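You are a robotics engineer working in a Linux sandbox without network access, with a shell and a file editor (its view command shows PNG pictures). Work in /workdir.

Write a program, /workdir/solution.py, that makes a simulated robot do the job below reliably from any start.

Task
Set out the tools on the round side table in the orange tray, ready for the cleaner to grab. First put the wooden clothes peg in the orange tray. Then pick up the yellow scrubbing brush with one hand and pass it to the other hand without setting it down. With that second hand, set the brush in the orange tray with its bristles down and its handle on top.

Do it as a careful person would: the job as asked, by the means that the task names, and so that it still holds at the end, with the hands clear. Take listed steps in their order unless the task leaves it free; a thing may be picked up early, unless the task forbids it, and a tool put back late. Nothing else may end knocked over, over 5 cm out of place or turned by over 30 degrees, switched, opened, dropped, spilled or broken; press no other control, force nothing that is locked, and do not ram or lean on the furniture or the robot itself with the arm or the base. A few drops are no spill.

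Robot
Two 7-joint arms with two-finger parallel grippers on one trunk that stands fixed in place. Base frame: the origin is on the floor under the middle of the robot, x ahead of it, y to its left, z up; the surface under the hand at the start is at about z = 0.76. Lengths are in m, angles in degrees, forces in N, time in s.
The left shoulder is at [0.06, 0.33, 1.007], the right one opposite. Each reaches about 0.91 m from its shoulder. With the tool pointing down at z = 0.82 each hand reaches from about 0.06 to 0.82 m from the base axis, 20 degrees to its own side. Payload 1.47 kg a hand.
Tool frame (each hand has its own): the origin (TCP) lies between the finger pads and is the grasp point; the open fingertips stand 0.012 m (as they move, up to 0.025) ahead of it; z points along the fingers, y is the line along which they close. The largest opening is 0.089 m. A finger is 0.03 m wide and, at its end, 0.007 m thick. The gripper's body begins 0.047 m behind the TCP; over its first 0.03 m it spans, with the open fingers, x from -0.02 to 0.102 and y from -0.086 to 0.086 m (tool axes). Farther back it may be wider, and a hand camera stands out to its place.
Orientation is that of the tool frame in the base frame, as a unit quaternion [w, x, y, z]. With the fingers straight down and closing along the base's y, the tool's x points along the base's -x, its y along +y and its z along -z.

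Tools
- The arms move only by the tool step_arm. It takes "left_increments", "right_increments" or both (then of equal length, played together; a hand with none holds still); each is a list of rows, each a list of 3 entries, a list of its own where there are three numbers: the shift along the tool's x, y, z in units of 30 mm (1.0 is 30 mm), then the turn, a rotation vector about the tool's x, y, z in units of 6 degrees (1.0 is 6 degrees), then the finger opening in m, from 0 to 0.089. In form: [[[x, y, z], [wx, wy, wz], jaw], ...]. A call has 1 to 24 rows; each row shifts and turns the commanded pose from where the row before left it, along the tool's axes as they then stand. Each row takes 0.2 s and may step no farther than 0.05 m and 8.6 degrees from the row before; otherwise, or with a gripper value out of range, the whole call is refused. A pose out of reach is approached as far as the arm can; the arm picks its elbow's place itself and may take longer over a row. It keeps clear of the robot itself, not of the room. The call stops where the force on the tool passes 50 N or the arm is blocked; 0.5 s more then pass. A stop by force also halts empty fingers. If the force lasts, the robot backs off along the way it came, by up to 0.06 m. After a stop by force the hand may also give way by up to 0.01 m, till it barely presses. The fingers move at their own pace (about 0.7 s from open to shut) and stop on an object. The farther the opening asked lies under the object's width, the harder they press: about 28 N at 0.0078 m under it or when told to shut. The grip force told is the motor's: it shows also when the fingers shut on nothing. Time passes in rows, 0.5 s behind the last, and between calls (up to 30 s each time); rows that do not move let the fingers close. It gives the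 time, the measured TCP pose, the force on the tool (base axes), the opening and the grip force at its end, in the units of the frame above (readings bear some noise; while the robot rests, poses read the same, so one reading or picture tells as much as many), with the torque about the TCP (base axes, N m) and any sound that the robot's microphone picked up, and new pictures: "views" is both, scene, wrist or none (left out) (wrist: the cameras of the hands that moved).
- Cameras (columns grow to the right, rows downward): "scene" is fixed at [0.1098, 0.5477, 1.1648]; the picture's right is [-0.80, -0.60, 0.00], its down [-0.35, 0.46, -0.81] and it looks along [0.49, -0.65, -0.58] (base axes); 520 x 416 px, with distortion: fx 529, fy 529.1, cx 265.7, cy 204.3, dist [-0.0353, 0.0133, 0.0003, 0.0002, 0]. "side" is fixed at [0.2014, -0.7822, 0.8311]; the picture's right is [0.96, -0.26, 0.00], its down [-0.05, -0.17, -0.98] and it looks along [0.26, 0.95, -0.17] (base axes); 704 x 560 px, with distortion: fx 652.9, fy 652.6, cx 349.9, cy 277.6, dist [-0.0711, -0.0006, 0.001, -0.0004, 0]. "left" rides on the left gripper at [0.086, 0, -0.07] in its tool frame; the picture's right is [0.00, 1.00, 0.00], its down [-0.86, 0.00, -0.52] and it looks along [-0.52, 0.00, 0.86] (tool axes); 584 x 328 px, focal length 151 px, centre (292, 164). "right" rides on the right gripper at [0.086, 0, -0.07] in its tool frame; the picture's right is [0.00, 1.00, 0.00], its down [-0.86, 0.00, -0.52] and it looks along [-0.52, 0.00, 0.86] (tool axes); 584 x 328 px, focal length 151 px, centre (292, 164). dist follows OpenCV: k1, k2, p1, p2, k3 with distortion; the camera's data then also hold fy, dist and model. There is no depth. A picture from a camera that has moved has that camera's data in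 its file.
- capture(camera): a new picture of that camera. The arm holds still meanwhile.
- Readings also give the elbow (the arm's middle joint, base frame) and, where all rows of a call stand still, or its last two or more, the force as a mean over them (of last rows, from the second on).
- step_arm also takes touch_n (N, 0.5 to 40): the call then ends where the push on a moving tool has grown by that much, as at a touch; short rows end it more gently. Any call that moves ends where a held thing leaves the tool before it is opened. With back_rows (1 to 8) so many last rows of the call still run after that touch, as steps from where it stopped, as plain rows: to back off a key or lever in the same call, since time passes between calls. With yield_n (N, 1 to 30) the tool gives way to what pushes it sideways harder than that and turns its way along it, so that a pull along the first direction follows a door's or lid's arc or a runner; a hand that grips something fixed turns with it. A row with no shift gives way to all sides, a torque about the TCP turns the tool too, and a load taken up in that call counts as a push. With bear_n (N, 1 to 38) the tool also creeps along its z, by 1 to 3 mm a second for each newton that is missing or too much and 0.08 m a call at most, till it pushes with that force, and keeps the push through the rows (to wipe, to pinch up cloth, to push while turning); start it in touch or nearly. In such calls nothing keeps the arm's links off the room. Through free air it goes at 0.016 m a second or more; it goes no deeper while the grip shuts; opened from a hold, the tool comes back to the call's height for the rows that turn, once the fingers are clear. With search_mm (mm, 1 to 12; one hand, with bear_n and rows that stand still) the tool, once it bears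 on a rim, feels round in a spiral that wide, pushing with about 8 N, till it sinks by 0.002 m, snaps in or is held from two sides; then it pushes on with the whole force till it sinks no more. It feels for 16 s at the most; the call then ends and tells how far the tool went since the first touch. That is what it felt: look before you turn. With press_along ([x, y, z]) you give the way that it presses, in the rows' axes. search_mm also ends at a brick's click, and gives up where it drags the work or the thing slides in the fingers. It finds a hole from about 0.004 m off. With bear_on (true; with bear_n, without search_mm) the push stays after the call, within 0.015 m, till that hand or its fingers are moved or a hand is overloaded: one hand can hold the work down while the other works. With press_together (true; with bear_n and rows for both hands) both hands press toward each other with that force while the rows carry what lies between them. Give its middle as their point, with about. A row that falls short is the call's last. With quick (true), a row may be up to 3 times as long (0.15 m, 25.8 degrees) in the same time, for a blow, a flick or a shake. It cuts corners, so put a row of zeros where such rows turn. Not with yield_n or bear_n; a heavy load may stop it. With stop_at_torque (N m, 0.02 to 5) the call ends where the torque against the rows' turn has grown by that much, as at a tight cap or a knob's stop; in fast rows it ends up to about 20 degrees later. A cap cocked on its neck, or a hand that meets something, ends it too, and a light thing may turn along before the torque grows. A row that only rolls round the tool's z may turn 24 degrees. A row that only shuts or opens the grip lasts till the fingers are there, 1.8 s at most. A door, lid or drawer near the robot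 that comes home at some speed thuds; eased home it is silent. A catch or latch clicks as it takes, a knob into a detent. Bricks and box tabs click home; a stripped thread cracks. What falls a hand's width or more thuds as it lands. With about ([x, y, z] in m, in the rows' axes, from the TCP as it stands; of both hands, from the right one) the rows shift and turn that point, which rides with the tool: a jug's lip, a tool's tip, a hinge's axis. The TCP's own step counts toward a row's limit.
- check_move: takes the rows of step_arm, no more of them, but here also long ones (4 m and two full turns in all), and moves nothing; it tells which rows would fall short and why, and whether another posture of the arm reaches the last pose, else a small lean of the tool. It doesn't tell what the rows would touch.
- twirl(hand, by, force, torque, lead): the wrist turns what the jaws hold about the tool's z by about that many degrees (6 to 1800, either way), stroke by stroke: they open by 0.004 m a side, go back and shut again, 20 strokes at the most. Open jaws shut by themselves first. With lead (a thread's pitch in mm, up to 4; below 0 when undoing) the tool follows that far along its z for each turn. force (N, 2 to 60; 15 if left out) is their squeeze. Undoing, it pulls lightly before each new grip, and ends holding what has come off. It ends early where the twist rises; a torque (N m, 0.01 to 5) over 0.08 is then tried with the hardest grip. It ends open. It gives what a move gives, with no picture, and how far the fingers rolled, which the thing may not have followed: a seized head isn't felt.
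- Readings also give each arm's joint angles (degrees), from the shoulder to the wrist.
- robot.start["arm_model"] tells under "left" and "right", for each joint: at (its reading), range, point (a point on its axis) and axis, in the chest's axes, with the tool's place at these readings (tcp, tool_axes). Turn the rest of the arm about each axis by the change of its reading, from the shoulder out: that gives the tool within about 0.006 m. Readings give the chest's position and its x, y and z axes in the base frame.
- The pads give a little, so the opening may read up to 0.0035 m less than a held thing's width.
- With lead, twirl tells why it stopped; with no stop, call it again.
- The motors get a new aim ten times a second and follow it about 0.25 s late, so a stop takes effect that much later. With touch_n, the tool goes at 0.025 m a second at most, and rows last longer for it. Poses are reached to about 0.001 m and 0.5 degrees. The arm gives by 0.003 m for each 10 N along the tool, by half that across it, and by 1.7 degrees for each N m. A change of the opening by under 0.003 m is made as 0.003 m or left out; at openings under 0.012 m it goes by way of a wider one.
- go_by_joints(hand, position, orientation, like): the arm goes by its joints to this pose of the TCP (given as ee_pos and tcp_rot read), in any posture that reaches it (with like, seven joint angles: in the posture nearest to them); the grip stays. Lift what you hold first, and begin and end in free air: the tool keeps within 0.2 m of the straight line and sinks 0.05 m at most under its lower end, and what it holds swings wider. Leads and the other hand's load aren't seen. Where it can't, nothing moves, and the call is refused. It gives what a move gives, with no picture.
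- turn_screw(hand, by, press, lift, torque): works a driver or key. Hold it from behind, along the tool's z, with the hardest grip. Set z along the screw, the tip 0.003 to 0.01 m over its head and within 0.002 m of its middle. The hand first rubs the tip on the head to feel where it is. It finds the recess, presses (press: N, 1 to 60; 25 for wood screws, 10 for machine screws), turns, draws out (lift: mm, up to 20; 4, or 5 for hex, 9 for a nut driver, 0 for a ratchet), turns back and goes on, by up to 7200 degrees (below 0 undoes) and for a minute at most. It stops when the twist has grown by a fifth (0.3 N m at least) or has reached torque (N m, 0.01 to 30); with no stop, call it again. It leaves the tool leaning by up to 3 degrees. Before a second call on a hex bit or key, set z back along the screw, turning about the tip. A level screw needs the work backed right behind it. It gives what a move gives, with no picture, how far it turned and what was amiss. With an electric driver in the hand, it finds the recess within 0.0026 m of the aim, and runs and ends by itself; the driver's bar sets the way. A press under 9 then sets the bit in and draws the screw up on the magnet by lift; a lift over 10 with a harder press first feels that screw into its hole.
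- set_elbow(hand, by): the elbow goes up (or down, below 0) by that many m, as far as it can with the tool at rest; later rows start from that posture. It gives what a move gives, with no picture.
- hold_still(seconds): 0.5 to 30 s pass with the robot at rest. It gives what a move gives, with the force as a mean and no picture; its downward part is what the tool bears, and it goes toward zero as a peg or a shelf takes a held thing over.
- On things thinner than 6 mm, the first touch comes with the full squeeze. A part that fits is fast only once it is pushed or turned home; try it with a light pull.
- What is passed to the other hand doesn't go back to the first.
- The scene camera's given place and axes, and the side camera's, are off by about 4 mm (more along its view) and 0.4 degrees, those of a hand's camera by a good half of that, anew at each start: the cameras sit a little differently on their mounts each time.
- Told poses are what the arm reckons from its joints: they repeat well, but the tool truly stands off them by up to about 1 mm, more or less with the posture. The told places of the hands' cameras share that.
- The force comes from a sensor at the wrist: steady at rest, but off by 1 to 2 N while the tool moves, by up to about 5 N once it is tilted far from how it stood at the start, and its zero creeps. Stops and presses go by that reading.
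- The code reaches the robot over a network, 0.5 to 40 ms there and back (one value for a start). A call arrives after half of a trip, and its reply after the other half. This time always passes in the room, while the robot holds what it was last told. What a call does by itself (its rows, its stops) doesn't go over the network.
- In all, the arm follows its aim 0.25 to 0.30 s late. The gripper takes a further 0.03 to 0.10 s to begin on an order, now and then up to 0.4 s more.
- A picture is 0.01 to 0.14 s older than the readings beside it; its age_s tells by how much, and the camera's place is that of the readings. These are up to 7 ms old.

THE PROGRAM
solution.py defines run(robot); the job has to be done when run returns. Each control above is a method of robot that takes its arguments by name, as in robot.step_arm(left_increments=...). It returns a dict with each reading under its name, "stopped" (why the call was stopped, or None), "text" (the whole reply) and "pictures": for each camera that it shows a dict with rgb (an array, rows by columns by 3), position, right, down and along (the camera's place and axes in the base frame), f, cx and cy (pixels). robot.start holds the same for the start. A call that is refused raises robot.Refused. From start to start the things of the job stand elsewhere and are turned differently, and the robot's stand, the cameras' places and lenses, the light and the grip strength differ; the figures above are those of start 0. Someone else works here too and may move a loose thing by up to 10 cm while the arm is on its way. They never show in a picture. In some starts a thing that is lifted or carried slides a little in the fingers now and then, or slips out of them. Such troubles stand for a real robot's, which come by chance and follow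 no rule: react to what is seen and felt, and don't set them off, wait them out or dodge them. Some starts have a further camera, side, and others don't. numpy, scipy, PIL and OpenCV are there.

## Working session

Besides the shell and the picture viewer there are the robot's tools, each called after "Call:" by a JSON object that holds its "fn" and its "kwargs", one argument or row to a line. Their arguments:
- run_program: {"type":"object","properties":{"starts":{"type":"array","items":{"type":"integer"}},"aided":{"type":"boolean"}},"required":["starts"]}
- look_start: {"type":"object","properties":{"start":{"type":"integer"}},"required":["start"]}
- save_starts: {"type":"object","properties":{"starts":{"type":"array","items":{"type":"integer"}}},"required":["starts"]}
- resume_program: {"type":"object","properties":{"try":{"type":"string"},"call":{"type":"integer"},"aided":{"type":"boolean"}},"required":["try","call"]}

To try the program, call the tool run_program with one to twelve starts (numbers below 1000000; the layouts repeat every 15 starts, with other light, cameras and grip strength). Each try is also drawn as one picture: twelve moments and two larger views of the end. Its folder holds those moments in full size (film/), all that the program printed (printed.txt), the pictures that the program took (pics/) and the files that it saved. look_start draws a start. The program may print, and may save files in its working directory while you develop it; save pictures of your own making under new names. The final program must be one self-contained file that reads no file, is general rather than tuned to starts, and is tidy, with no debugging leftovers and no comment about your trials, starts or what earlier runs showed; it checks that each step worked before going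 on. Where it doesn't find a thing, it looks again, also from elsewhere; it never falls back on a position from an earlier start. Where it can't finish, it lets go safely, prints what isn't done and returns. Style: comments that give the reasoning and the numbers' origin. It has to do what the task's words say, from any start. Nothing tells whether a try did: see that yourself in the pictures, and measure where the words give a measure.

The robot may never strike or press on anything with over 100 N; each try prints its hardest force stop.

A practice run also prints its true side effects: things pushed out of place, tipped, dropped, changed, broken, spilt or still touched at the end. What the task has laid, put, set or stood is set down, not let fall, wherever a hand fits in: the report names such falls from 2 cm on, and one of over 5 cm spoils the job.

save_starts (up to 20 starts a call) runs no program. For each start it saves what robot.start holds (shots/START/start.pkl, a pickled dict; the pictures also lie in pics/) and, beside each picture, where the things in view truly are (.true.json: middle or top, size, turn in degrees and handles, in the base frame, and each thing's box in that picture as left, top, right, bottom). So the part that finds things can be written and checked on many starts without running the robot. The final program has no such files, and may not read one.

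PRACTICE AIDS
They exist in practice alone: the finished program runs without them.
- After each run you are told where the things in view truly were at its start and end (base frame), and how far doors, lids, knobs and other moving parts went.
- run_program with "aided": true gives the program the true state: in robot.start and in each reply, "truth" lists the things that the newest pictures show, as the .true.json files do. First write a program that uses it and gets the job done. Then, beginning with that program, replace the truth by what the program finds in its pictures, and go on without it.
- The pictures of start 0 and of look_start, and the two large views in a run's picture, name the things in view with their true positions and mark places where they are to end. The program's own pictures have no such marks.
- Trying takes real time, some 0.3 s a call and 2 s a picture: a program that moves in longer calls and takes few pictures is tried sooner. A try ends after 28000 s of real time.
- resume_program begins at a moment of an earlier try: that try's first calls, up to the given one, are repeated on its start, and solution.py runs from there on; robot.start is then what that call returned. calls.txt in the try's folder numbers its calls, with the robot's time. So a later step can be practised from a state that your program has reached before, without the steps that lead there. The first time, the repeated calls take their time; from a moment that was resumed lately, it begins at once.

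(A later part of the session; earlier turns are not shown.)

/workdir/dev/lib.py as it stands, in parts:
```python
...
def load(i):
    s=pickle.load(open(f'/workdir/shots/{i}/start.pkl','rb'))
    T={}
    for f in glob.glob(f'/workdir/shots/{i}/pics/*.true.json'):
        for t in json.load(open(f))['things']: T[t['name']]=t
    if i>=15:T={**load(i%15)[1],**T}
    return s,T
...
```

Call:
{"fn": "run_program", "kwargs": {
  "starts": [3],
  "aided": true
}}

```text
start 3: the program ran to its end; ended at 103 s after 86 calls; force stops 0; side effects: none; picture: runs/010_start3/film.png
truly, at the start (base frame, m): clothes peg middle [0.429, 0.042, 0.526], turned -94.0 degrees; orange tray top [0.589, 0.175, 0.524], turned -57.0 degrees; scrubbing brush middle [0.481, -0.064, 0.563], turned 42.0 degrees; clear spray bottle trigger middle [0.685, 0.115, 0.675], turned to -0.0 degrees (shut 0.0, open 20.0); spray head middle [0.694, 0.131, 0.621], turned 62.0 degrees; round side table middle [0.602, 0.043, 0.261], turned -45.0 degrees; spray bottle middle [0.698, 0.139, 0.596], turned 62.0 degrees; plastic tray middle [0.589, 0.175, 0.543], turned -57.0 degrees
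truly, at the end (base frame, m): clothes peg middle [0.601, 0.242, 0.529], turned -87.0 degrees; orange tray top [0.589, 0.175, 0.524], turned -57.0 degrees; scrubbing brush middle [0.57, 0.159, 0.566], turned 123.0 degrees; spray head middle [0.694, 0.131, 0.621], turned 62.0 degrees; clear spray bottle trigger middle [0.685, 0.115, 0.675], turned to -0.0 degrees (shut 0.0, open 20.0); plastic tray middle [0.589, 0.175, 0.543], turned -57.0 degrees; spray bottle middle [0.698, 0.139, 0.596], turned 62.0 degrees
truly, parts that move: clear spray bottle trigger turns from 0 (shut) to 20 (open) degrees: -0 at the start, -0 to -0 on the way, -0 at the end; floor bin lid turns from 0 (shut) to 98 (open) degrees: -0 at the start, -0 to -0 on the way, -0 at the end
[('peg', np.True_), ('brush', np.True_)]
```

```bash
cd /workdir && sed -n '/pick right/,$p' runs/010_start3/log.txt | grep -v -e 'tray.*same' -e ' view ' | cut -c1-150
```

```text
  36.6 pick right brush
  41.9   #35 l 18 [449, 289, 841] y165 l0 w 32.4 F [0, 0, 0] [96, -60, -83, 138, -64, 72, -143] e 1.16 
  41.9   dock l c0.0 [450, 290, 840] y165 l0 jaw 0.032 room 182 cpu0.1
  45.6   #37 r 15 [460, 40, 721] y180 l0 w 88.8 F [0, 0, 0] [3, 48, 44, 107, -47, 45, -107] e 1.18 
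  45.6   dock r c0.0 [460, 40, 721] y180 l0 jaw 0.089 room 109 cpu0.1
  45.6     find_brush lr err[-2, -2, 0] y1 t0/0 m0.95
  45.6     find_peg lr err[0, -1, 0] y1 t0/0 s0.80
  49.5   #41 r 11 [437, -104, 682] y222 l15 w 88.8 F [0, 0, 0] [-14, 38, 32, 133, -92, 11, -122] e 1.21 
  49.5   dock r c0.1 [454, -89, 596] y223 l15 jaw 0.06 room 12 cpu0.1
  49.5     find_brush r err[-3, -1, 0] y1 t0/0 m1.00
  49.5     find_peg r err[1, -9, 0] y-8 t0/0 s0.28
  51.2   #44 r 1 [436, -104, 684] y223 l15 w 88.8 F [0, 0, 0] [-14, 38, 32, 133, -91, 11, -123] e 1.21 
  51.2   dock r c0.1 [453, -88, 596] y223 l15 jaw 0.06 room 13 cpu0.1
  52.4   #45 r 1 [436, -104, 684] y223 l15 w 60.1 F [0, 0, 0] [-14, 38, 32, 133, -91, 11, -123] e 1.21 
  55.1   #46 r 11 [446, -95, 634] y223 l15 w 60.1 F [0, 0, 0] [-10, 49, 29, 125, -103, 13, -114] e 1.17 
  55.1     refit_brush r err[-3, 0, 0] y1 t0/0 m1.00
  57.4   #48 r 8 [453, -89, 596] y223 l15 w 60.1 F [0, 0, 0] [-8, 56, 27, 119, -107, 14, -111] e 1.13 
  57.4     refit_brush r err[-2, 0, 0] y1 t0/0 m0.85
  59.2   #50 r 1 [453, -89, 596] y223 l15 w 25.6 F [0, 0, 0] [-8, 56, 27, 119, -106, 14, -112] e 1.13 
  59.9   #51 r 1 [453, -88, 608] y223 l14 w 25.6 F [0, 0, -1] [-8, 54, 27, 120, -103, 14, -114] e 1.14 
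  59.9 pass_brush
  59.9     find_held_brush lr err[-1, 1, 2] y0 t2/0 m0.75 was err[-2, -1, 1] y-0 t0/0
  59.9     find_peg lr err[2, -5, 0] y1 t0/0 s0.61
  62.0   #55 r 2 [445, -54, 636] y235 l13 w 25.6 F [0, 0, -1] [-5, 50, 30, 123, -86, 15, -137] e 1.16 
  62.0   dock r c0.0 [445, -54, 636] y235 l12 jaw 0.026 room 28 cpu0.2
  62.9   #56 l 1 [450, 289, 841] y165 l0 w 60.5 F [0, 0, 0] [97, -59, -83, 138, -64, 72, -143] e 1.16 
  62.9     find_held_brush lr err[-1, 0, 2] y-0 t1/2 m0.70 was err[-1, 1, 1] y-0 t0/2
  62.9     find_peg lr err[2, -3, 0] y0 t0/0 s0.61
  67.3   #60 l 14 [522, 55, 689] y235 l54 w 60.5 F [0, 0, 1] [143, -93, -112, 90, -33, 62, -99] e 0.97 
  67.3   dock l c0.0 [480, -5, 637] y234 l54 jaw 0.06 room 15 cpu0.1
  67.3     find_held_brush lr err[1, -2, -2] y-1 t7/2 m0.67 was err[-1, 0, 2] y-0 t1/2
  67.3     find_peg lr err[-216, -86, -3] y-37 t0/0 s0.13
  69.0   #64 l 1 [519, 59, 682] y231 l57 w 60.5 F [0, 0, 0] [139, -96, -112, 92, -34, 60, -105] e 0.96 
  69.0   dock l c0.0 [480, -5, 632] y231 l57 jaw 0.06 room 15 cpu0.1
  73.4   #65 l 19 [480, -5, 633] y231 l56 w 60.5 F [0, 0, 1] [146, -101, -115, 94, -38, 50, -102] e 0.93 
  74.6   #66 l 1 [481, -5, 632] y231 l56 w 26.4 F [1, -1, 1] [146, -101, -115, 94, -38, 50, -102] e 0.93 
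  75.8   #67 r 1 [445, -53, 637] y235 l13 w 60.1 F [0, 0, 0] [-5, 50, 30, 123, -87, 15, -136] e 1.16 
  77.1   #68 r 4 [431, -69, 724] y235 l13 w 60.1 F [0, 0, 0] [-18, 34, 43, 136, -67, 17, -152] e 1.23 
  77.1 put_in_tray brush
  80.3   #70 r 12 [452, -290, 840] y205 l0 w 60.1 F [0, 0, 0] [-86, 35, 94, 140, -46, 53, -166] e 1.25 
  80.3   dock r c0.0 [450, -290, 840] y205 l0 jaw 0.06 room 51 cpu0.1
  80.3     find_held_brush lr err[0, -1, 2] y0 t5/2 m0.83 was err[1, -2, -1] y0 t7/2
  80.3     find_peg lr err[-188, -372, -3] y40 t0/0 s0.15
  85.5   #74 l 17 [556, 182, 656] y301 l52 w 26.4 F [0, -1, 0] [136, -72, -144, 128, -43, -26, -51] e 1.06 
  85.5   dock l c1.2 [555, 182, 596] y301 l51 jaw 0.046 room 21 cpu0.3
  85.5     find_held_brush lr err[0, 3, 4] y0 t3/3 m0.68 was err[2, -1, 3] y0 t0/3
  85.5     find_peg lr err[-87, -102, 0] y31 t0/0 s0.07
  87.6   #78 l 1 [558, 178, 654] y302 l53 w 26.4 F [1, -1, 0] [134, -75, -142, 126, -45, -25, -51] e 1.04 
  87.6   dock l c0.0 [557, 179, 594] y302 l54 jaw 0.046 room 21 cpu0.3
  92.6   #79 l 24 [558, 178, 598] y302 l54 w 26.0 F [0, -1, 0] [134, -87, -144, 118, -49, -24, -54] e 0.98 stopped in row 22 (left hand): the force on
  93.5   #80 l 1 [557, 178, 598] y302 l54 w 46.4 F [1, -1, 0] [134, -86, -144, 118, -49, -24, -55] e 0.98 
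  94.9   #81 l 4 [516, 237, 651] y302 l54 w 46.4 F [0, -1, 1] [118, -77, -143, 132, -56, -20, -54] e 1.03 
  94.9     find_brush lr err[3, -1, 0] y2 t0/0 m0.73
  94.9     find_peg lr err[10, -3, 0] y-6 t0/0 s0.15
 101.5   #85 l 24 [458, 288, 831] y205 l15 w 46.4 F [0, -1, 0] [86, -56, -88, 145, -64, 49, -111] e 1.17 
 103.5   #86 l 7 [450, 290, 840] y165 l0 w 46.4 F [0, 0, 0] [96, -54, -84, 138, -61, 67, -145] e 1.18 
 103.5   dock l c0.0 [450, 290, 840] y165 l0 jaw 0.046 room 182 cpu0.1
```

View /workdir/runs/010_start3/film.png

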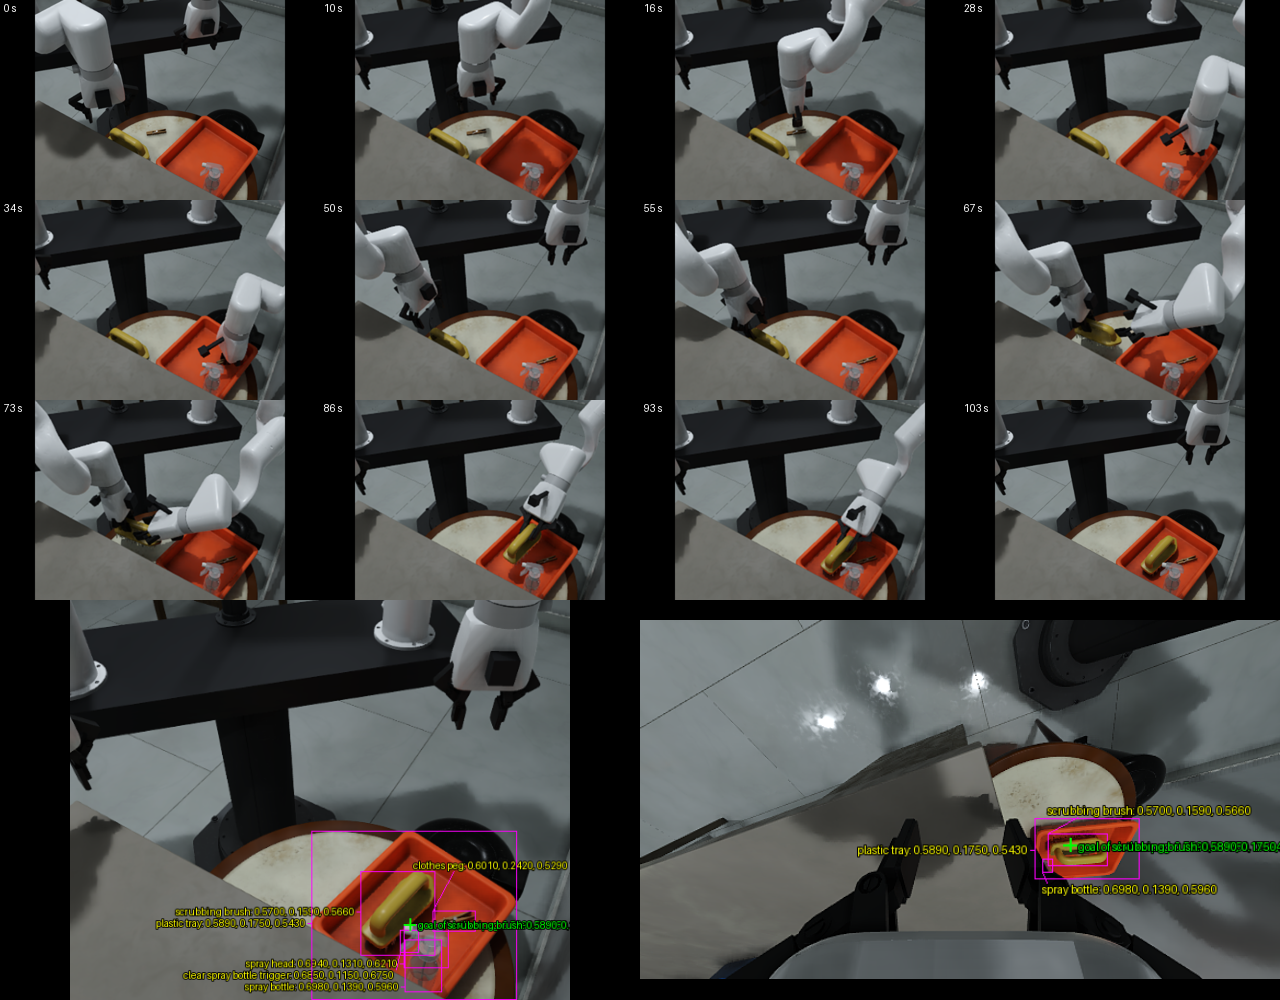

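```bash
cd /workdir && cat > dev/summ.py <<'EOF'
import sys,glob,re
for d in sorted(glob.glob(f'runs/{sys.argv[1]}*'),key=lambda d:(d[:8],int(d.split('start')[1]))):
    try:L=open(d+'/log.txt').read().split('\n')
    except OSError:continue
    out=[];stage=''
    for l in L:
        w=l.split()
        if len(w)<2:continue
        if w[1] in('pick','pass_brush','put_in_tray'):stage=w[1][:4]+(w[-1][0] if w[1]!='pass_brush' else '')
        if w[1]=='SETBACK':out.append(f"[{w[0]} {' '.join(w[2:])}]")
        if w[1]=='check':out.append(f"chk@{w[0]}")
        if 'stopped' in l and 'as much as' not in l and 'changed by' not in l and w[1][0]=='#':out.append(f"STOP@{w[0]}")
        if 'sound' in l or 'heard' in l:out.append(f"snd@{w[0]}")
        m=re.search(r'room (-?\d+)',l)
        if m and int(m[1])<6:out.append(f"room{m[1]}@{stage}")
        m=re.search(r'(find_peg|find_brush|refit_brush|find_held_brush) (\w+) err\[(-?\d+), (-?\d+), (-?\d+)\] y(-?\d+) t(\d+)/(\d+) [sm](-?[\d.]+)',l)
        if m:
            e=max(abs(int(m[k])) for k in(3,4,5));sc=float(m[9]);ok=sc>(.45 if 'peg' in m[1] else .6)
            if ok and (e>7 or abs(int(m[6]))>7 or abs(int(m[7])-int(m[8]))>7):out.append(f"{m[1][5:]}:{e}mm,y{m[6]},t{m[7]}/{m[8]},s{sc}@{w[0]}")
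            if not ok and 'brush' in m[1] and stage not in('pickp','put_p'):out.append(f"low {m[1][5:]} {sc}@{w[0]}")
        if 'find_tray' in l and 'same' not in l and stage:out.append('tray '+' '.join(w[3:]))
        if 'find_bottle' in l and ('None' in l or max(map(abs,eval(re.search(r'\[.*?\]',l)[0])[:2]))>6):out.append('bottle '+' '.join(w[3:]))
    print(d[5:],L[-2].split()[0],' '.join(out))
EOF
```

```text
(no output)
```

Call:
{"fn": "run_program", "kwargs": {
  "starts": [0,1,2,4,5,6,7,8,9,10,11,14],
  "aided": true
}}

```text
start 0: the program ran to its end; ended at 114 s after 98 calls; force stops 0; side effects: none; picture: runs/011_start0/film.png
truly, at the start (base frame, m): clothes peg middle [0.372, -0.044, 0.526], turned -107.0 degrees; orange tray top [0.59, 0.103, 0.524], turned -57.0 degrees; scrubbing brush middle [0.519, -0.139, 0.563], turned 158.0 degrees; spray head middle [0.695, 0.06, 0.621], turned 62.0 degrees; clear spray bottle trigger middle [0.686, 0.044, 0.675], turned to -0.0 degrees (shut 0.0, open 20.0); plastic tray middle [0.59, 0.103, 0.543], turned -57.0 degrees; spray bottle middle [0.699, 0.067, 0.596], turned 62.0 degrees; round side table middle [0.602, -0.028, 0.261], turned -45.0 degrees
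truly, at the end (base frame, m): clothes peg middle [0.601, 0.168, 0.529], turned -87.0 degrees; orange tray top [0.59, 0.103, 0.524], turned -57.0 degrees; scrubbing brush middle [0.569, 0.088, 0.566], turned -56.0 degrees; spray head middle [0.695, 0.06, 0.621], turned 62.0 degrees; clear spray bottle trigger middle [0.686, 0.044, 0.675], turned to -0.0 degrees (shut 0.0, open 20.0); plastic tray middle [0.59, 0.103, 0.543], turned -57.0 degrees; spray bottle middle [0.699, 0.067, 0.596], turned 62.0 degrees
truly, parts that move: clear spray bottle trigger turns from 0 (shut) to 20 (open) degrees: -0 at the start, -0 to -0 on the way, -0 at the end; floor bin lid turns from 0 (shut) to 98 (open) degrees: -0 at the start, -0 to -0 on the way, -0 at the end
[('peg', np.True_), ('brush', np.True_)]

start 1: the program ran to its end; ended at 40 s after 132 calls; force stops 0; side effects: clothes peg d4 is still touched; picture: runs/011_start1/film.png
truly, at the start (base frame, m): clothes peg middle [0.424, 0.013, 0.526], turned 140.0 degrees; orange tray top [0.658, 0.176, 0.524], turned -57.0 degrees; scrubbing brush middle [0.546, -0.105, 0.563], turned -87.0 degrees; plastic tray middle [0.658, 0.176, 0.543], turned -57.0 degrees; clear spray bottle trigger middle [0.755, 0.117, 0.675], turned to -0.0 degrees (shut 0.0, open 20.0); spray head middle [0.763, 0.133, 0.621], turned 62.0 degrees; round side table middle [0.671, 0.045, 0.261], turned -45.0 degrees; spray bottle middle [0.767, 0.14, 0.596], turned 62.0 degrees
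truly, at the end (base frame, m): clothes peg middle [0.451, 0.287, 0.818], turned 165.0 degrees; orange tray top [0.658, 0.176, 0.524], turned -57.0 degrees; scrubbing brush middle [0.546, -0.105, 0.563], turned -87.0 degrees; spray head middle [0.763, 0.133, 0.621], turned 62.0 degrees; plastic tray middle [0.658, 0.176, 0.543], turned -57.0 degrees; clear spray bottle trigger middle [0.755, 0.117, 0.675], turned to -0.0 degrees (shut 0.0, open 20.0); spray bottle middle [0.767, 0.14, 0.596], turned 62.0 degrees
truly, parts that move: clear spray bottle trigger turns from 0 (shut) to 20 (open) degrees: -0 at the start, -0 to -0 on the way, -0 at the end
Trying again: the left hand finds no clear way.
Trying again: the left hand finds no clear way.
Trying again: the left hand finds no clear way.
Trying again: the left hand finds no clear way.
Trying again: the left hand finds no clear way.
[('peg', False), ('brush', False)]

start 2: the program ran to its end; ended at 97 s after 81 calls; force stops 0; side effects: none; picture: runs/011_start2/film.png
truly, at the start (base frame, m): clothes peg middle [0.559, -0.085, 0.526], turned -39.0 degrees; orange tray top [0.626, 0.137, 0.524], turned -57.0 degrees; scrubbing brush middle [0.51, -0.114, 0.563], turned -45.0 degrees; plastic tray middle [0.626, 0.137, 0.543], turned -57.0 degrees; spray head middle [0.731, 0.094, 0.621], turned 62.0 degrees; clear spray bottle trigger middle [0.723, 0.078, 0.675], turned to -0.0 degrees (shut 0.0, open 20.0); spray bottle middle [0.735, 0.101, 0.596], turned 62.0 degrees; round side table middle [0.639, 0.006, 0.261], turned -45.0 degrees
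truly, at the end (base frame, m): clothes peg middle [0.559, -0.085, 0.526], turned -39.0 degrees; orange tray top [0.626, 0.137, 0.524], turned -57.0 degrees; scrubbing brush middle [0.51, -0.114, 0.563], turned -45.0 degrees; spray head middle [0.731, 0.094, 0.621], turned 62.0 degrees; plastic tray middle [0.626, 0.137, 0.543], turned -57.0 degrees; clear spray bottle trigger middle [0.723, 0.078, 0.675], turned to -0.0 degrees (shut 0.0, open 20.0); spray bottle middle [0.735, 0.101, 0.596], turned 62.0 degrees
truly, parts that move: clear spray bottle trigger turns from 0 (shut) to 20 (open) degrees: -0 at the start, -0 to -0 on the way, -0 at the end
Trying again: the peg has moved.
Trying again: the peg has moved.
Trying again: the peg has moved.
Trying again: the peg has moved.
Trying again: the peg has moved.
[('peg', False), ('brush', False)]

start 4: the program ran to its end; ended at 110 s after 97 calls; force stops 0; side effects: none; picture: runs/011_start4/film.png
truly, at the start (base frame, m): clothes peg middle [0.441, -0.02, 0.526], turned -134.0 degrees; orange tray top [0.597, 0.096, 0.524], turned -57.0 degrees; scrubbing brush middle [0.469, -0.137, 0.563], turned 19.0 degrees; spray head middle [0.702, 0.052, 0.621], turned 62.0 degrees; clear spray bottle trigger middle [0.694, 0.036, 0.675], turned to -0.0 degrees (shut 0.0, open 20.0); plastic tray middle [0.597, 0.096, 0.543], turned -57.0 degrees; spray bottle middle [0.706, 0.059, 0.596], turned 62.0 degrees; round side table middle [0.61, -0.036, 0.261], turned -45.0 degrees
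truly, at the end (base frame, m): clothes peg middle [0.616, 0.155, 0.529], turned -86.0 degrees; orange tray top [0.597, 0.096, 0.524], turned -57.0 degrees; scrubbing brush middle [0.59, 0.073, 0.566], turned 125.0 degrees; spray head middle [0.702, 0.052, 0.621], turned 62.0 degrees; plastic tray middle [0.597, 0.096, 0.543], turned -57.0 degrees; clear spray bottle trigger middle [0.694, 0.036, 0.675], turned to -0.0 degrees (shut 0.0, open 20.0); spray bottle middle [0.706, 0.059, 0.596], turned 62.0 degrees
truly, parts that move: clear spray bottle trigger turns from 0 (shut) to 20 (open) degrees: -0 at the start, -0 to -0 on the way, -0 at the end; floor bin lid turns from 0 (shut) to 98 (open) degrees: -0 at the start, -0 to -0 on the way, -0 at the end
[('peg', np.True_), ('brush', np.True_)]

start 5: the program ran to its end; ended at 116 s after 102 calls; force stops 0; side effects: none; picture: runs/011_start5/film.png
truly, at the start (base frame, m): clothes peg middle [0.466, -0.023, 0.526], turned -44.0 degrees; orange tray top [0.566, 0.128, 0.524], turned -57.0 degrees; scrubbing brush middle [0.368, -0.063, 0.563], turned -53.0 degrees; spray head middle [0.671, 0.084, 0.621], turned 62.0 degrees; clear spray bottle trigger middle [0.662, 0.068, 0.675], turned to -0.0 degrees (shut 0.0, open 20.0); spray bottle middle [0.675, 0.091, 0.596], turned 62.0 degrees; plastic tray middle [0.566, 0.128, 0.543], turned -57.0 degrees; round side table middle [0.578, -0.004, 0.261], turned -45.0 degrees
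truly, at the end (base frame, m): clothes peg middle [0.571, 0.196, 0.529], turned -42.0 degrees; orange tray top [0.566, 0.127, 0.524], turned -57.0 degrees; scrubbing brush middle [0.545, 0.11, 0.566], turned 123.0 degrees; spray head middle [0.671, 0.084, 0.621], turned 62.0 degrees; clear spray bottle trigger middle [0.662, 0.068, 0.675], turned to -0.0 degrees (shut 0.0, open 20.0); plastic tray middle [0.566, 0.127, 0.543], turned -57.0 degrees; spray bottle middle [0.675, 0.091, 0.596], turned 62.0 degrees
truly, parts that move: clear spray bottle trigger turns from 0 (shut) to 20 (open) degrees: -0 at the start, -0 to -0 on the way, -0 at the end; floor bin lid turns from 0 (shut) to 98 (open) degrees: -0 at the start, -0 to -0 on the way, -0 at the end
[('peg', np.True_), ('brush', np.True_)]

start 6: the program ran to its end; ended at 108 s after 86 calls; force stops 0; side effects: none; picture: runs/011_start6/film.png
truly, at the start (base frame, m): clothes peg middle [0.499, -0.087, 0.526], turned -53.0 degrees; orange tray top [0.565, 0.128, 0.524], turned -57.0 degrees; scrubbing brush middle [0.359, -0.029, 0.563], turned 136.0 degrees; spray head middle [0.67, 0.084, 0.621], turned 62.0 degrees; clear spray bottle trigger middle [0.661, 0.069, 0.675], turned to -0.0 degrees (shut 0.0, open 20.0); spray bottle middle [0.674, 0.092, 0.596], turned 62.0 degrees; plastic tray middle [0.565, 0.128, 0.543], turned -57.0 degrees; round side table middle [0.578, -0.003, 0.261], turned -45.0 degrees
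truly, at the end (base frame, m): clothes peg middle [0.568, 0.204, 0.529], turned -56.0 degrees; orange tray top [0.565, 0.128, 0.524], turned -57.0 degrees; scrubbing brush middle [0.541, 0.118, 0.566], turned -57.0 degrees; spray head middle [0.67, 0.084, 0.621], turned 62.0 degrees; clear spray bottle trigger middle [0.661, 0.069, 0.675], turned to -0.0 degrees (shut 0.0, open 20.0); plastic tray middle [0.565, 0.128, 0.543], turned -57.0 degrees; spray bottle middle [0.674, 0.092, 0.596], turned 62.0 degrees
truly, parts that move: clear spray bottle trigger turns from 0 (shut) to 20 (open) degrees: -0 at the start, -0 to -0 on the way, -0 at the end; floor bin lid turns from 0 (shut) to 98 (open) degrees: -0 at the start, -0 to -0 on the way, -0 at the end
[('peg', np.True_), ('brush', np.True_)]

start 7: the program ran to its end; ended at 117 s after 99 calls; force stops 0; side effects: none; picture: runs/011_start7/film.png
truly, at the start (base frame, m): clothes peg middle [0.435, -0.026, 0.526], turned -128.0 degrees; orange tray top [0.635, 0.129, 0.524], turned -57.0 degrees; scrubbing brush middle [0.557, -0.115, 0.563], turned 126.0 degrees; spray head middle [0.74, 0.085, 0.621], turned 62.0 degrees; plastic tray middle [0.635, 0.129, 0.543], turned -57.0 degrees; spray bottle middle [0.744, 0.093, 0.596], turned 62.0 degrees; round side table middle [0.648, -0.003, 0.261], turned -45.0 degrees
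truly, at the end (base frame, m): clothes peg middle [0.654, 0.192, 0.529], turned -87.0 degrees; scrubbing brush middle [0.606, 0.131, 0.566], turned -59.0 degrees; spray head middle [0.74, 0.085, 0.621], turned 62.0 degrees; plastic tray middle [0.635, 0.129, 0.543], turned -57.0 degrees; clear spray bottle trigger middle [0.731, 0.069, 0.675], turned to -0.0 degrees (shut 0.0, open 20.0); spray bottle middle [0.744, 0.093, 0.596], turned 62.0 degrees
truly, parts that move: clear spray bottle trigger turns from 0 (shut) to 20 (open) degrees: -0 at the start, -0 to -0 on the way, -0 at the end; floor bin lid turns from 0 (shut) to 98 (open) degrees: -0 at the start, -0 to -0 on the way, -0 at the end
Trying again: the brush has moved.
[('peg', np.True_), ('brush', np.True_)]

start 8: the program ran to its end; ended at 108 s after 87 calls; force stops 0; side effects: none; picture: runs/011_start8/film.png
truly, at the start (base frame, m): clothes peg middle [0.529, 0.0, 0.526], turned -52.0 degrees; orange tray top [0.643, 0.12, 0.524], turned -57.0 degrees; scrubbing brush middle [0.482, -0.05, 0.563], turned -55.0 degrees; spray head middle [0.748, 0.076, 0.621], turned 62.0 degrees; clear spray bottle trigger middle [0.74, 0.061, 0.675], turned to -0.0 degrees (shut 0.0, open 20.0); plastic tray middle [0.643, 0.12, 0.543], turned -57.0 degrees; spray bottle middle [0.752, 0.084, 0.596], turned 62.0 degrees; round side table middle [0.656, -0.011, 0.261], turned -45.0 degrees
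truly, at the end (base frame, m): clothes peg middle [0.655, 0.184, 0.529], turned -72.0 degrees; orange tray top [0.643, 0.12, 0.524], turned -57.0 degrees; scrubbing brush middle [0.621, 0.118, 0.566], turned 127.0 degrees; plastic tray middle [0.643, 0.12, 0.543], turned -57.0 degrees; spray head middle [0.748, 0.076, 0.621], turned 62.0 degrees; clear spray bottle trigger middle [0.74, 0.061, 0.675], turned to -0.0 degrees (shut 0.0, open 20.0); spray bottle middle [0.752, 0.084, 0.596], turned 62.0 degrees
truly, parts that move: clear spray bottle trigger turns from 0 (shut) to 20 (open) degrees: -0 at the start, -0 to -0 on the way, -0 at the end; floor bin lid turns from 0 (shut) to 98 (open) degrees: -0 at the start, -0 to -0 on the way, -0 at the end
[('peg', np.True_), ('brush', np.True_)]

start 9: the program ran to its end; ended at 97 s after 85 calls; force stops 0; side effects: none; picture: runs/011_start9/film.png
truly, at the start (base frame, m): clothes peg middle [0.421, -0.013, 0.526], turned 139.0 degrees; orange tray top [0.59, 0.103, 0.524], turned -57.0 degrees; scrubbing brush middle [0.51, -0.13, 0.563], turned -27.0 degrees; spray head middle [0.695, 0.06, 0.621], turned 62.0 degrees; clear spray bottle trigger middle [0.686, 0.044, 0.675], turned to -0.0 degrees (shut 0.0, open 20.0); spray bottle middle [0.699, 0.067, 0.596], turned 62.0 degrees; plastic tray middle [0.59, 0.103, 0.543], turned -57.0 degrees; round side table middle [0.602, -0.028, 0.261], turned -45.0 degrees
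truly, at the end (base frame, m): clothes peg middle [0.603, 0.162, 0.529], turned 138.0 degrees; orange tray top [0.59, 0.103, 0.524], turned -57.0 degrees; scrubbing brush middle [0.566, 0.085, 0.566], turned 123.0 degrees; spray head middle [0.695, 0.06, 0.621], turned 62.0 degrees; clear spray bottle trigger middle [0.686, 0.044, 0.675], turned to -0.0 degrees (shut 0.0, open 20.0); plastic tray middle [0.59, 0.103, 0.543], turned -57.0 degrees; spray bottle middle [0.699, 0.067, 0.596], turned 62.0 degrees
truly, parts that move: clear spray bottle trigger turns from 0 (shut) to 20 (open) degrees: -0 at the start, -0 to -0 on the way, -0 at the end; floor bin lid turns from 0 (shut) to 98 (open) degrees: -0 at the start, -0 to -0 on the way, -0 at the end
[('peg', np.True_), ('brush', np.True_)]

start 10: the program ran to its end; ended at 96 s after 85 calls; force stops 0; side effects: none; picture: runs/011_start10/film.png
truly, at the start (base frame, m): clothes peg middle [0.394, -0.046, 0.526], turned -169.0 degrees; orange tray top [0.594, 0.099, 0.524], turned -57.0 degrees; scrubbing brush middle [0.488, -0.123, 0.563], turned 173.0 degrees; spray head middle [0.699, 0.055, 0.621], turned 62.0 degrees; clear spray bottle trigger middle [0.69, 0.04, 0.675], turned to -0.0 degrees (shut 0.0, open 20.0); spray bottle middle [0.703, 0.063, 0.596], turned 62.0 degrees; plastic tray middle [0.594, 0.099, 0.543], turned -57.0 degrees; round side table middle [0.607, -0.032, 0.261], turned -45.0 degrees
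truly, at the end (base frame, m): clothes peg middle [0.612, 0.156, 0.529], turned 152.0 degrees; orange tray top [0.594, 0.099, 0.524], turned -57.0 degrees; scrubbing brush middle [0.572, 0.084, 0.566], turned -57.0 degrees; spray head middle [0.699, 0.055, 0.621], turned 62.0 degrees; clear spray bottle trigger middle [0.69, 0.04, 0.675], turned to -0.0 degrees (shut 0.0, open 20.0); plastic tray middle [0.594, 0.099, 0.543], turned -57.0 degrees; spray bottle middle [0.703, 0.063, 0.596], turned 62.0 degrees
truly, parts that move: clear spray bottle trigger turns from 0 (shut) to 20 (open) degrees: -0 at the start, -0 to -0 on the way, -0 at the end; floor bin lid turns from 0 (shut) to 98 (open) degrees: -0 at the start, -0 to -0 on the way, -0 at the end
[('peg', np.True_), ('brush', np.True_)]

start 11: the program ran to its end; ended at 181 s after 153 calls; force stops 0; side effects: none; picture: runs/011_start11/film.png
truly, at the start (base frame, m): clothes peg middle [0.516, -0.059, 0.526], turned -155.0 degrees; orange tray top [0.664, 0.1, 0.524], turned -57.0 degrees; scrubbing brush middle [0.527, -0.152, 0.563], turned -144.0 degrees; spray head middle [0.769, 0.056, 0.621], turned 62.0 degrees; clear spray bottle trigger middle [0.76, 0.04, 0.675], turned to -0.0 degrees (shut 0.0, open 20.0); plastic tray middle [0.664, 0.1, 0.543], turned -57.0 degrees; spray bottle middle [0.773, 0.064, 0.596], turned 62.0 degrees; round side table middle [0.677, -0.032, 0.261], turned -45.0 degrees
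truly, at the end (base frame, m): clothes peg middle [0.689, 0.169, 0.529], turned 154.0 degrees; orange tray top [0.664, 0.1, 0.524], turned -57.0 degrees; scrubbing brush middle [0.643, 0.091, 0.566], turned -56.0 degrees; plastic tray middle [0.664, 0.1, 0.543], turned -57.0 degrees; spray head middle [0.769, 0.056, 0.621], turned 62.0 degrees; clear spray bottle trigger middle [0.76, 0.04, 0.675], turned to -0.0 degrees (shut 0.0, open 20.0)
truly, parts that move: clear spray bottle trigger turns from 0 (shut) to 20 (open) degrees: -0 at the start, -0 to -0 on the way, -0 at the end; floor bin lid turns from 0 (shut) to 98 (open) degrees: -0 at the start, -0 to -0 on the way, -0 at the end
Trying again: the peg has moved.
Trying again: the brush isn't in view.
Trying again: the brush isn't in view.
[('peg', np.True_), ('brush', np.True_)]

start 14: the program ran to its end; ended at 118 s after 95 calls; force stops 0; side effects: none; picture: runs/011_start14/film.png
truly, at the start (base frame, m): clothes peg middle [0.47, -0.068, 0.526], turned -159.0 degrees; orange tray top [0.629, 0.135, 0.524], turned -57.0 degrees; scrubbing brush middle [0.551, -0.137, 0.563], turned -113.0 degrees; plastic tray middle [0.629, 0.135, 0.543], turned -57.0 degrees; spray head middle [0.734, 0.091, 0.621], turned 62.0 degrees; clear spray bottle trigger middle [0.726, 0.075, 0.675], turned to -0.0 degrees (shut 0.0, open 20.0); spray bottle middle [0.738, 0.098, 0.596], turned 62.0 degrees; round side table middle [0.642, 0.003, 0.261], turned -45.0 degrees
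truly, at the end (base frame, m): clothes peg middle [0.635, 0.201, 0.529], turned 139.0 degrees; orange tray top [0.629, 0.135, 0.524], turned -57.0 degrees; scrubbing brush middle [0.603, 0.117, 0.566], turned 123.0 degrees; spray head middle [0.734, 0.091, 0.621], turned 62.0 degrees; plastic tray middle [0.629, 0.135, 0.543], turned -57.0 degrees; clear spray bottle trigger middle [0.726, 0.075, 0.675], turned to -0.0 degrees (shut 0.0, open 20.0); spray bottle middle [0.738, 0.098, 0.596], turned 62.0 degrees
truly, parts that move: clear spray bottle trigger turns from 0 (shut) to 20 (open) degrees: -0 at the start, -0 to -0 on the way, -0 at the end; floor bin lid turns from 0 (shut) to 98 (open) degrees: -0 at the start, -0 to -0 on the way, -0 at the end
[('peg', np.True_), ('brush', np.True_)]
```

```bash
cd /workdir && python3 dev/summ.py 011 | cut -c1-700; echo; sed -n '/put_in_tray/,$p' runs/011_start1/log.txt | head -8 | cut -c1-300; grep -E '#' runs/011_start1/log.txt | cut -c1-120 | head -14
```

```text
011_start0 113.7 peg:9mm,y-1,t0/0,s0.74@4.1 peg:8mm,y1,t0/0,s0.51@58.8 held_brush:1mm,y-1,t14/2,s0.8@68.5 low brush 0.6@95.7 low brush 0.54@101.7 low brush 0.57@104.8 brush:20mm,y165,t0/0,s0.66@108.5 peg:134mm,y-85,t0/0,s0.62@108.5
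011_start1 40.4 chk@22.0 chk@22.0 chk@22.0 chk@22.0 chk@22.0 chk@22.0 chk@22.0 chk@22.0 chk@22.0 chk@22.0 chk@22.0 chk@22.0 chk@22.0 chk@22.0 chk@22.0 chk@22.0 chk@22.0 chk@22.0 chk@22.0 chk@22.0 [22.0 the left hand finds no clear way] chk@22.0 chk@22.0 chk@22.0 chk@22.0 chk@22.0 chk@22.0 chk@22.0 chk@22.0 chk@22.0 chk@22.0 chk@22.0 chk@22.0 chk@22.0 chk@22.0 chk@22.0 chk@22.0 chk@22.0 chk@22.0 chk@22.0 chk@22.0 [22.0 the left hand finds no clear way] chk@22.0 chk@22.0 chk@22.0 chk@22.0 chk@22.0 chk@22.0 chk@22.0 chk@22.0 chk@22.0 chk@22.0 chk@22.0 chk@22.0 chk@22.0 chk@22.0 chk@22.0 chk@22.0 chk@22.0 chk@22.0 chk@22.0 chk@22.0 [22.0 the left hand finds no clear way] chk@22.0 chk@22.0 chk@22
011_start2 96.6 bottle err[-7, 2, -72] y-62 t0/0 room2@pickp room4@pickp [23.1 the peg has moved] room2@pickp room3@pickp [37.1 the peg has moved] room3@pickp room4@pickp [57.4 the peg has moved] peg:1mm,y-11,t0/0,s0.48@60.7 [72.9 the peg has moved] room2@pickp room4@pickp [92.3 the peg has moved]
011_start4 110.4 peg:2mm,y-9,t0/0,s0.57@42.3 brush:8mm,y-0,t0/0,s1.0@45.4 peg:10mm,y-6,t0/0,s0.59@55.0 held_brush:10mm,y0,t3/3,s0.74@63.7 low brush 0.56@90.8 low brush 0.5@96.9 low brush 0.57@99.9 brush:21mm,y173,t0/0,s0.62@104.3
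011_start5 115.8 bottle err[-8, 0, -72] y-62 t0/0 peg:8mm,y-1,t0/0,s0.94@44.6 low brush 0.59@94.3 low brush 0.59@100.4 low brush 0.54@103.3 low brush 0.48@107.1
011_start6 108.3 bottle err[-9, 1, -72] y-62 t0/0 room5@pickp peg:8mm,y-1,t0/0,s0.64@64.0 peg:8mm,y-8,t0/0,s0.72@92.6 peg:8mm,y-4,t0/0,s0.75@101.9
011_start7 117.2 peg:9mm,y-1,t0/0,s0.62@4.1 tray err[5, -6, -22] y-1 t0/0 bottle None bottle err[-4, -8, -72] y-62 t0/0 _brush:16mm,y-0,t0/0,s0.81@52.2 [53.4 the brush has moved] brush:12mm,y-0,t0/0,s0.78@59.5 _brush:15mm,y-1,t0/0,s0.71@65.0 _brush:16mm,y-3,t0/0,s0.64@67.2 tray err[-1, 4, -22] y-0 t0/0 bottle None bottle None bottle None bottle None held_brush:9mm,y0,t12/2,s0.65@99.4 brush:17mm,y173,t0/0,s0.61@110.6
011_start8 107.8 held_brush:10mm,y-0,t11/7,s0.62@88.1 peg:18mm,y9,t0/0,s0.47@98.9
011_start9 97.1 bottle err[-10, -2, -72] y-62 t0/0 peg:14mm,y3,t0/0,s0.51@40.9 peg:2mm,y9,t0/0,s0.56@53.1 peg:11mm,y-7,t0/0,s0.67@90.5
011_start10 96.5 brush:48mm,y-129,t0/0,s0.7@11.4 peg:9mm,y-11,t0/0,s0.53@80.5
011_start11 181.2 [22.7 the peg has moved] room5@pickp peg:10mm,y7,t0/0,s0.61@58.9 peg:219mm,y-42,t0/0,s0.6@80.1 peg:15mm,y-1,t0/0,s0.53@99.2 low brush 0.6@109.9 low brush 0.46@116.2 low brush 0.59@119.3 low brush 0.44@123.7 low brush 0.55@128.9 low brush 0.56@136.9 low brush 0.54@136.9 low brush 0.6@147.8 low brush 0.53@151.5 low brush 0.56@156.0 low brush 0.55@164.0 low brush 0.47@173.1 low brush 0.5@173.1
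011_start14 117.5 bottle err[-7, 2, -72] y-62 t0/0 tray None held_brush:10mm,y-1,t10/3,s0.91@76.0 peg:206mm,y-50,t0/0,s0.66@76.0 low brush 0.57@104.6 peg:93mm,y-16,t0/0,s0.78@104.6 low brush 0.53@110.7 low brush 0.6@113.8

  22.0 put_in_tray peg
  22.0   view 5
  22.0     find_tray lr same
  22.0     find_brush lr err[1, -3, 0] y-2 t0/0 m0.96
  22.0   check left hand would fall short: row 12, 13, 14, 15, 16, 17 (row 12: the arm is stretched; short by 0.025 m and 1.0 degrees; another posture of the arm reaches the last pose)
  22.0   check left hand would fall short: row 11, 12, 13, 14, 15, 16, 17 (row 11: the arm is stretched; short by 0.008 m and 0.0 degrees; another posture of the arm reaches the last pose)
  22.0   check left hand would fall short: row 11, 12, 13, 14, 15, 16, 17 (row 11: the arm is stretched; short by 0.02 m and 0.0 degrees; another posture of the arm reaches the last pose)
  22.0   check left hand would fall short: row 12, 13, 14, 15, 16, 17 (row 12: the arm is stretched; short by 0.018 m and 0.0 degrees; another posture of the arm reaches the last pose)
   2.0   #1 l 7 [450, 290, 840] y165 l0 w 88.7 F [1, 0, 0] [-34, 32, 54, 111, 148, -53, 21] e 1.24 
   4.1   #2 r 8 [449, -290, 840] y205 l0 w 88.7 F [0, 0, 0] [-90, 22, 96, 142, -32, 46, -176] e 1.28 
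   8.9   #6 l 12 [528, 45, 721] y180 l0 w 88.7 F [0, 0, 0] [16, 71, 40, 57, 137, -65, 53] e 1.06 
  12.5   #10 l 7 [424, 12, 639] y139 l0 w 88.7 F [0, 0, 0] [18, 68, 41, 85, 126, -48, 38] e 1.08 
  14.1   #13 l 1 [423, 14, 638] y139 l0 w 88.7 F [0, 0, 0] [18, 68, 41, 85, 126, -48, 38] e 1.08 
  15.2   #14 l 1 [423, 14, 638] y139 l0 w 40.3 F [0, 0, 0] [18, 68, 41, 85, 126, -48, 38] e 1.08 
  17.8   #15 l 10 [421, 13, 588] y139 l0 w 40.3 F [0, 0, 0] [20, 74, 38, 81, 123, -45, 39] e 1.05 
  20.0   #17 l 8 [423, 13, 548] y139 l0 w 40.3 F [0, 0, 0] [22, 81, 37, 75, 121, -44, 38] e 1.01 
  21.3   #19 l 1 [423, 13, 549] y139 l0 w 12.4 F [0, 0, 1] [22, 81, 37, 75, 121, -44, 38] e 1.01 
  22.0   #20 l 1 [422, 14, 561] y139 l0 w 12.4 F [0, 0, 0] [22, 78, 38, 77, 121, -44, 39] e 1.02 
  40.4   #132 l 16 [450, 288, 841] y165 l0 w 12.4 F [0, 0, 0] [-34, 32, 54, 112, 148, -53, 21] e 1.24 
```

```bash
cd /workdir && export OMP_NUM_THREADS=1 && python3 - <<'EOF'
import sys;sys.path.insert(0,'dev')
from lib import *
for i in range(15):
    J=[np.r_[load(k)[0]['left_joint angles'],load(k)[0]['right_joint angles']] for k in range(i,60,15)]
    print(i,J[0].round().astype(int).tolist(),np.ptp(J,axis=0).max().round())
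EOF
grep -n -E 'view|brush' runs/011_start7/log.txt | sed -n '/4[0-9]\.[0-9] /,/ 6[0-9]\.[0-9] *view/p' | cut -c1-90 | tail -12; grep -B3 'SETBACK' runs/011_start2/log.txt | grep -E 'find_peg' | head -3;  grep -B6 'SETBACK' runs/011_start11/log.txt | head -7 | cut -c1-90; for s in 4 11 14 0; do echo $s $(grep -E ' view ' runs/011_start$s/log.txt | awk '{print $1":"$3}' | tail -n +10| head -14); done
```

```text
0 [-33, 23, 39, 118, -20, 46, -162, -48, 40, 62, 113, -44, 55, -144] 32.0
1 [-21, 29, 44, 128, 144, -35, 49, -32, 31, 49, 123, -36, 42, -139] 210.0
2 [-14, 15, 29, 136, -14, 32, -153, -40, 39, 64, 110, -41, 58, -138] 40.0
3 [47, -16, -26, 164, -14, 31, -147, -2, 28, 29, 121, -22, 37, -138] 102.0
4 [-44, 30, 55, 127, -38, 41, -143, -37, 47, 60, 99, -46, 62, -141] 44.0
5 [-15, 24, 28, 109, -14, 51, -159, -46, 40, 60, 112, -44, 54, -144] 196.0
6 [-16, 30, 28, 107, -18, 48, -159, -13, 16, 36, 140, -20, 29, -140] 100.0
7 [-13, 19, 25, 114, -10, 49, -163, -36, 31, 54, 118, -34, 48, -143] 93.0
8 [-22, 24, 33, 109, -17, 51, -160, -22, 16, 46, 132, -19, 39, -142] 68.0
9 [-49, 34, 60, 111, -35, 56, -152, -40, 36, 57, 108, -36, 56, -147] 72.0
10 [-14, 31, 28, 104, -19, 50, -156, -54, 44, 63, 115, -49, 54, -144] 35.0
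11 [-10, 37, 29, 104, -24, 45, -149, 38, -3, -11, 159, -1, 24, -152] 102.0
12 [46, -17, -24, 163, -12, 33, -147, -8, 11, 30, 143, -12, 28, -148] 110.0
13 [-51, 28, 59, 128, -36, 43, -147, -13, 31, 34, 120, -29, 37, -138] 98.0
14 [-47, 34, 54, 126, -44, 41, -142, -27, 15, 44, 146, -25, 26, -141] 42.0
60:  43.7     find_brush lr err[0, -1, 0] y-0 t0/0 m0.94
64:  46.9   view 9
66:  46.9     find_brush r err[-1, -2, 0] y-0 t0/0 m0.99
72:  52.2   view 10
73:  52.2     refit_brush r err[-14, 16, 0] y-0 t0/0 m0.81
75:  53.4 SETBACK the brush has moved
76:  53.4 pick right brush
79:  55.9   view 11
81:  55.9     find_brush lr err[-1, 1, 0] y-1 t0/0 m0.91
85:  59.5   view 12
87:  59.5     find_brush r err[-11, 12, 0] y-0 t0/0 m0.78
93:  65.0   view 13
  21.6     find_peg l err[12, -5, 0] y-11 t0/0 s0.00
  35.8     find_peg l err[20, 5, 0] y-49 t0/0 s0.00
  55.9     find_peg l err[-6, 13, 0] y89 t0/0 s0.00
  18.5   view 3
  18.5     find_peg l err[-3, -1, 0] y0 t0/0 s0.85
  21.0   #17 l 9 [503, -66, 553] y200 l30 w 39.6 F [0, 0, 0] [41, 68, 7, 87, -75, 34, -49]
  21.0   view 4
  21.0     find_peg l err[1, -2, 0] y4 t0/0 s0.65
  22.7   #19 l 4 [459, -81, 630] y200 l30 w 39.6 F [0, 0, 0] [43, 54, 10, 100, -72, 38, -4
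  22.7 SETBACK the peg has moved
4 45.4:9 50.7:10 53.1:11 55.0:12 59.1:13 63.7:14 76.1:15 81.0:16 90.8:17 96.9:18 99.9:19 104.3:20
11 38.6:9 42.4:10 51.1:11 58.9:12 62.2:13 67.7:14 69.9:15 71.9:16 75.5:17 80.1:18 94.0:19 99.2:20 109.9:21 116.2:22
14 49.5:9 56.2:10 58.4:11 60.4:12 71.3:13 76.0:14 88.8:15 93.9:16 104.6:17 110.7:18 113.8:19
0 49.0:9 54.2:10 56.8:11 58.8:12 64.1:13 68.5:14 81.2:15 86.2:16 95.7:17 101.7:18 104.8:19 108.5:20
```

```bash
cd /workdir && export OMP_NUM_THREADS=1 && python3 dev/vw.py yellow brush 011_start7:9:r 011_start7:10:r 011_start7:12:r 011_start4:17:l 011_start11:21:l 011_start0:20:l 011_start4:14:l 011_start4:14:r 011_start14:14:l 011_start14:16:l 011_start0:20:r 011_start14:18:l
```

```text
(no output)
```

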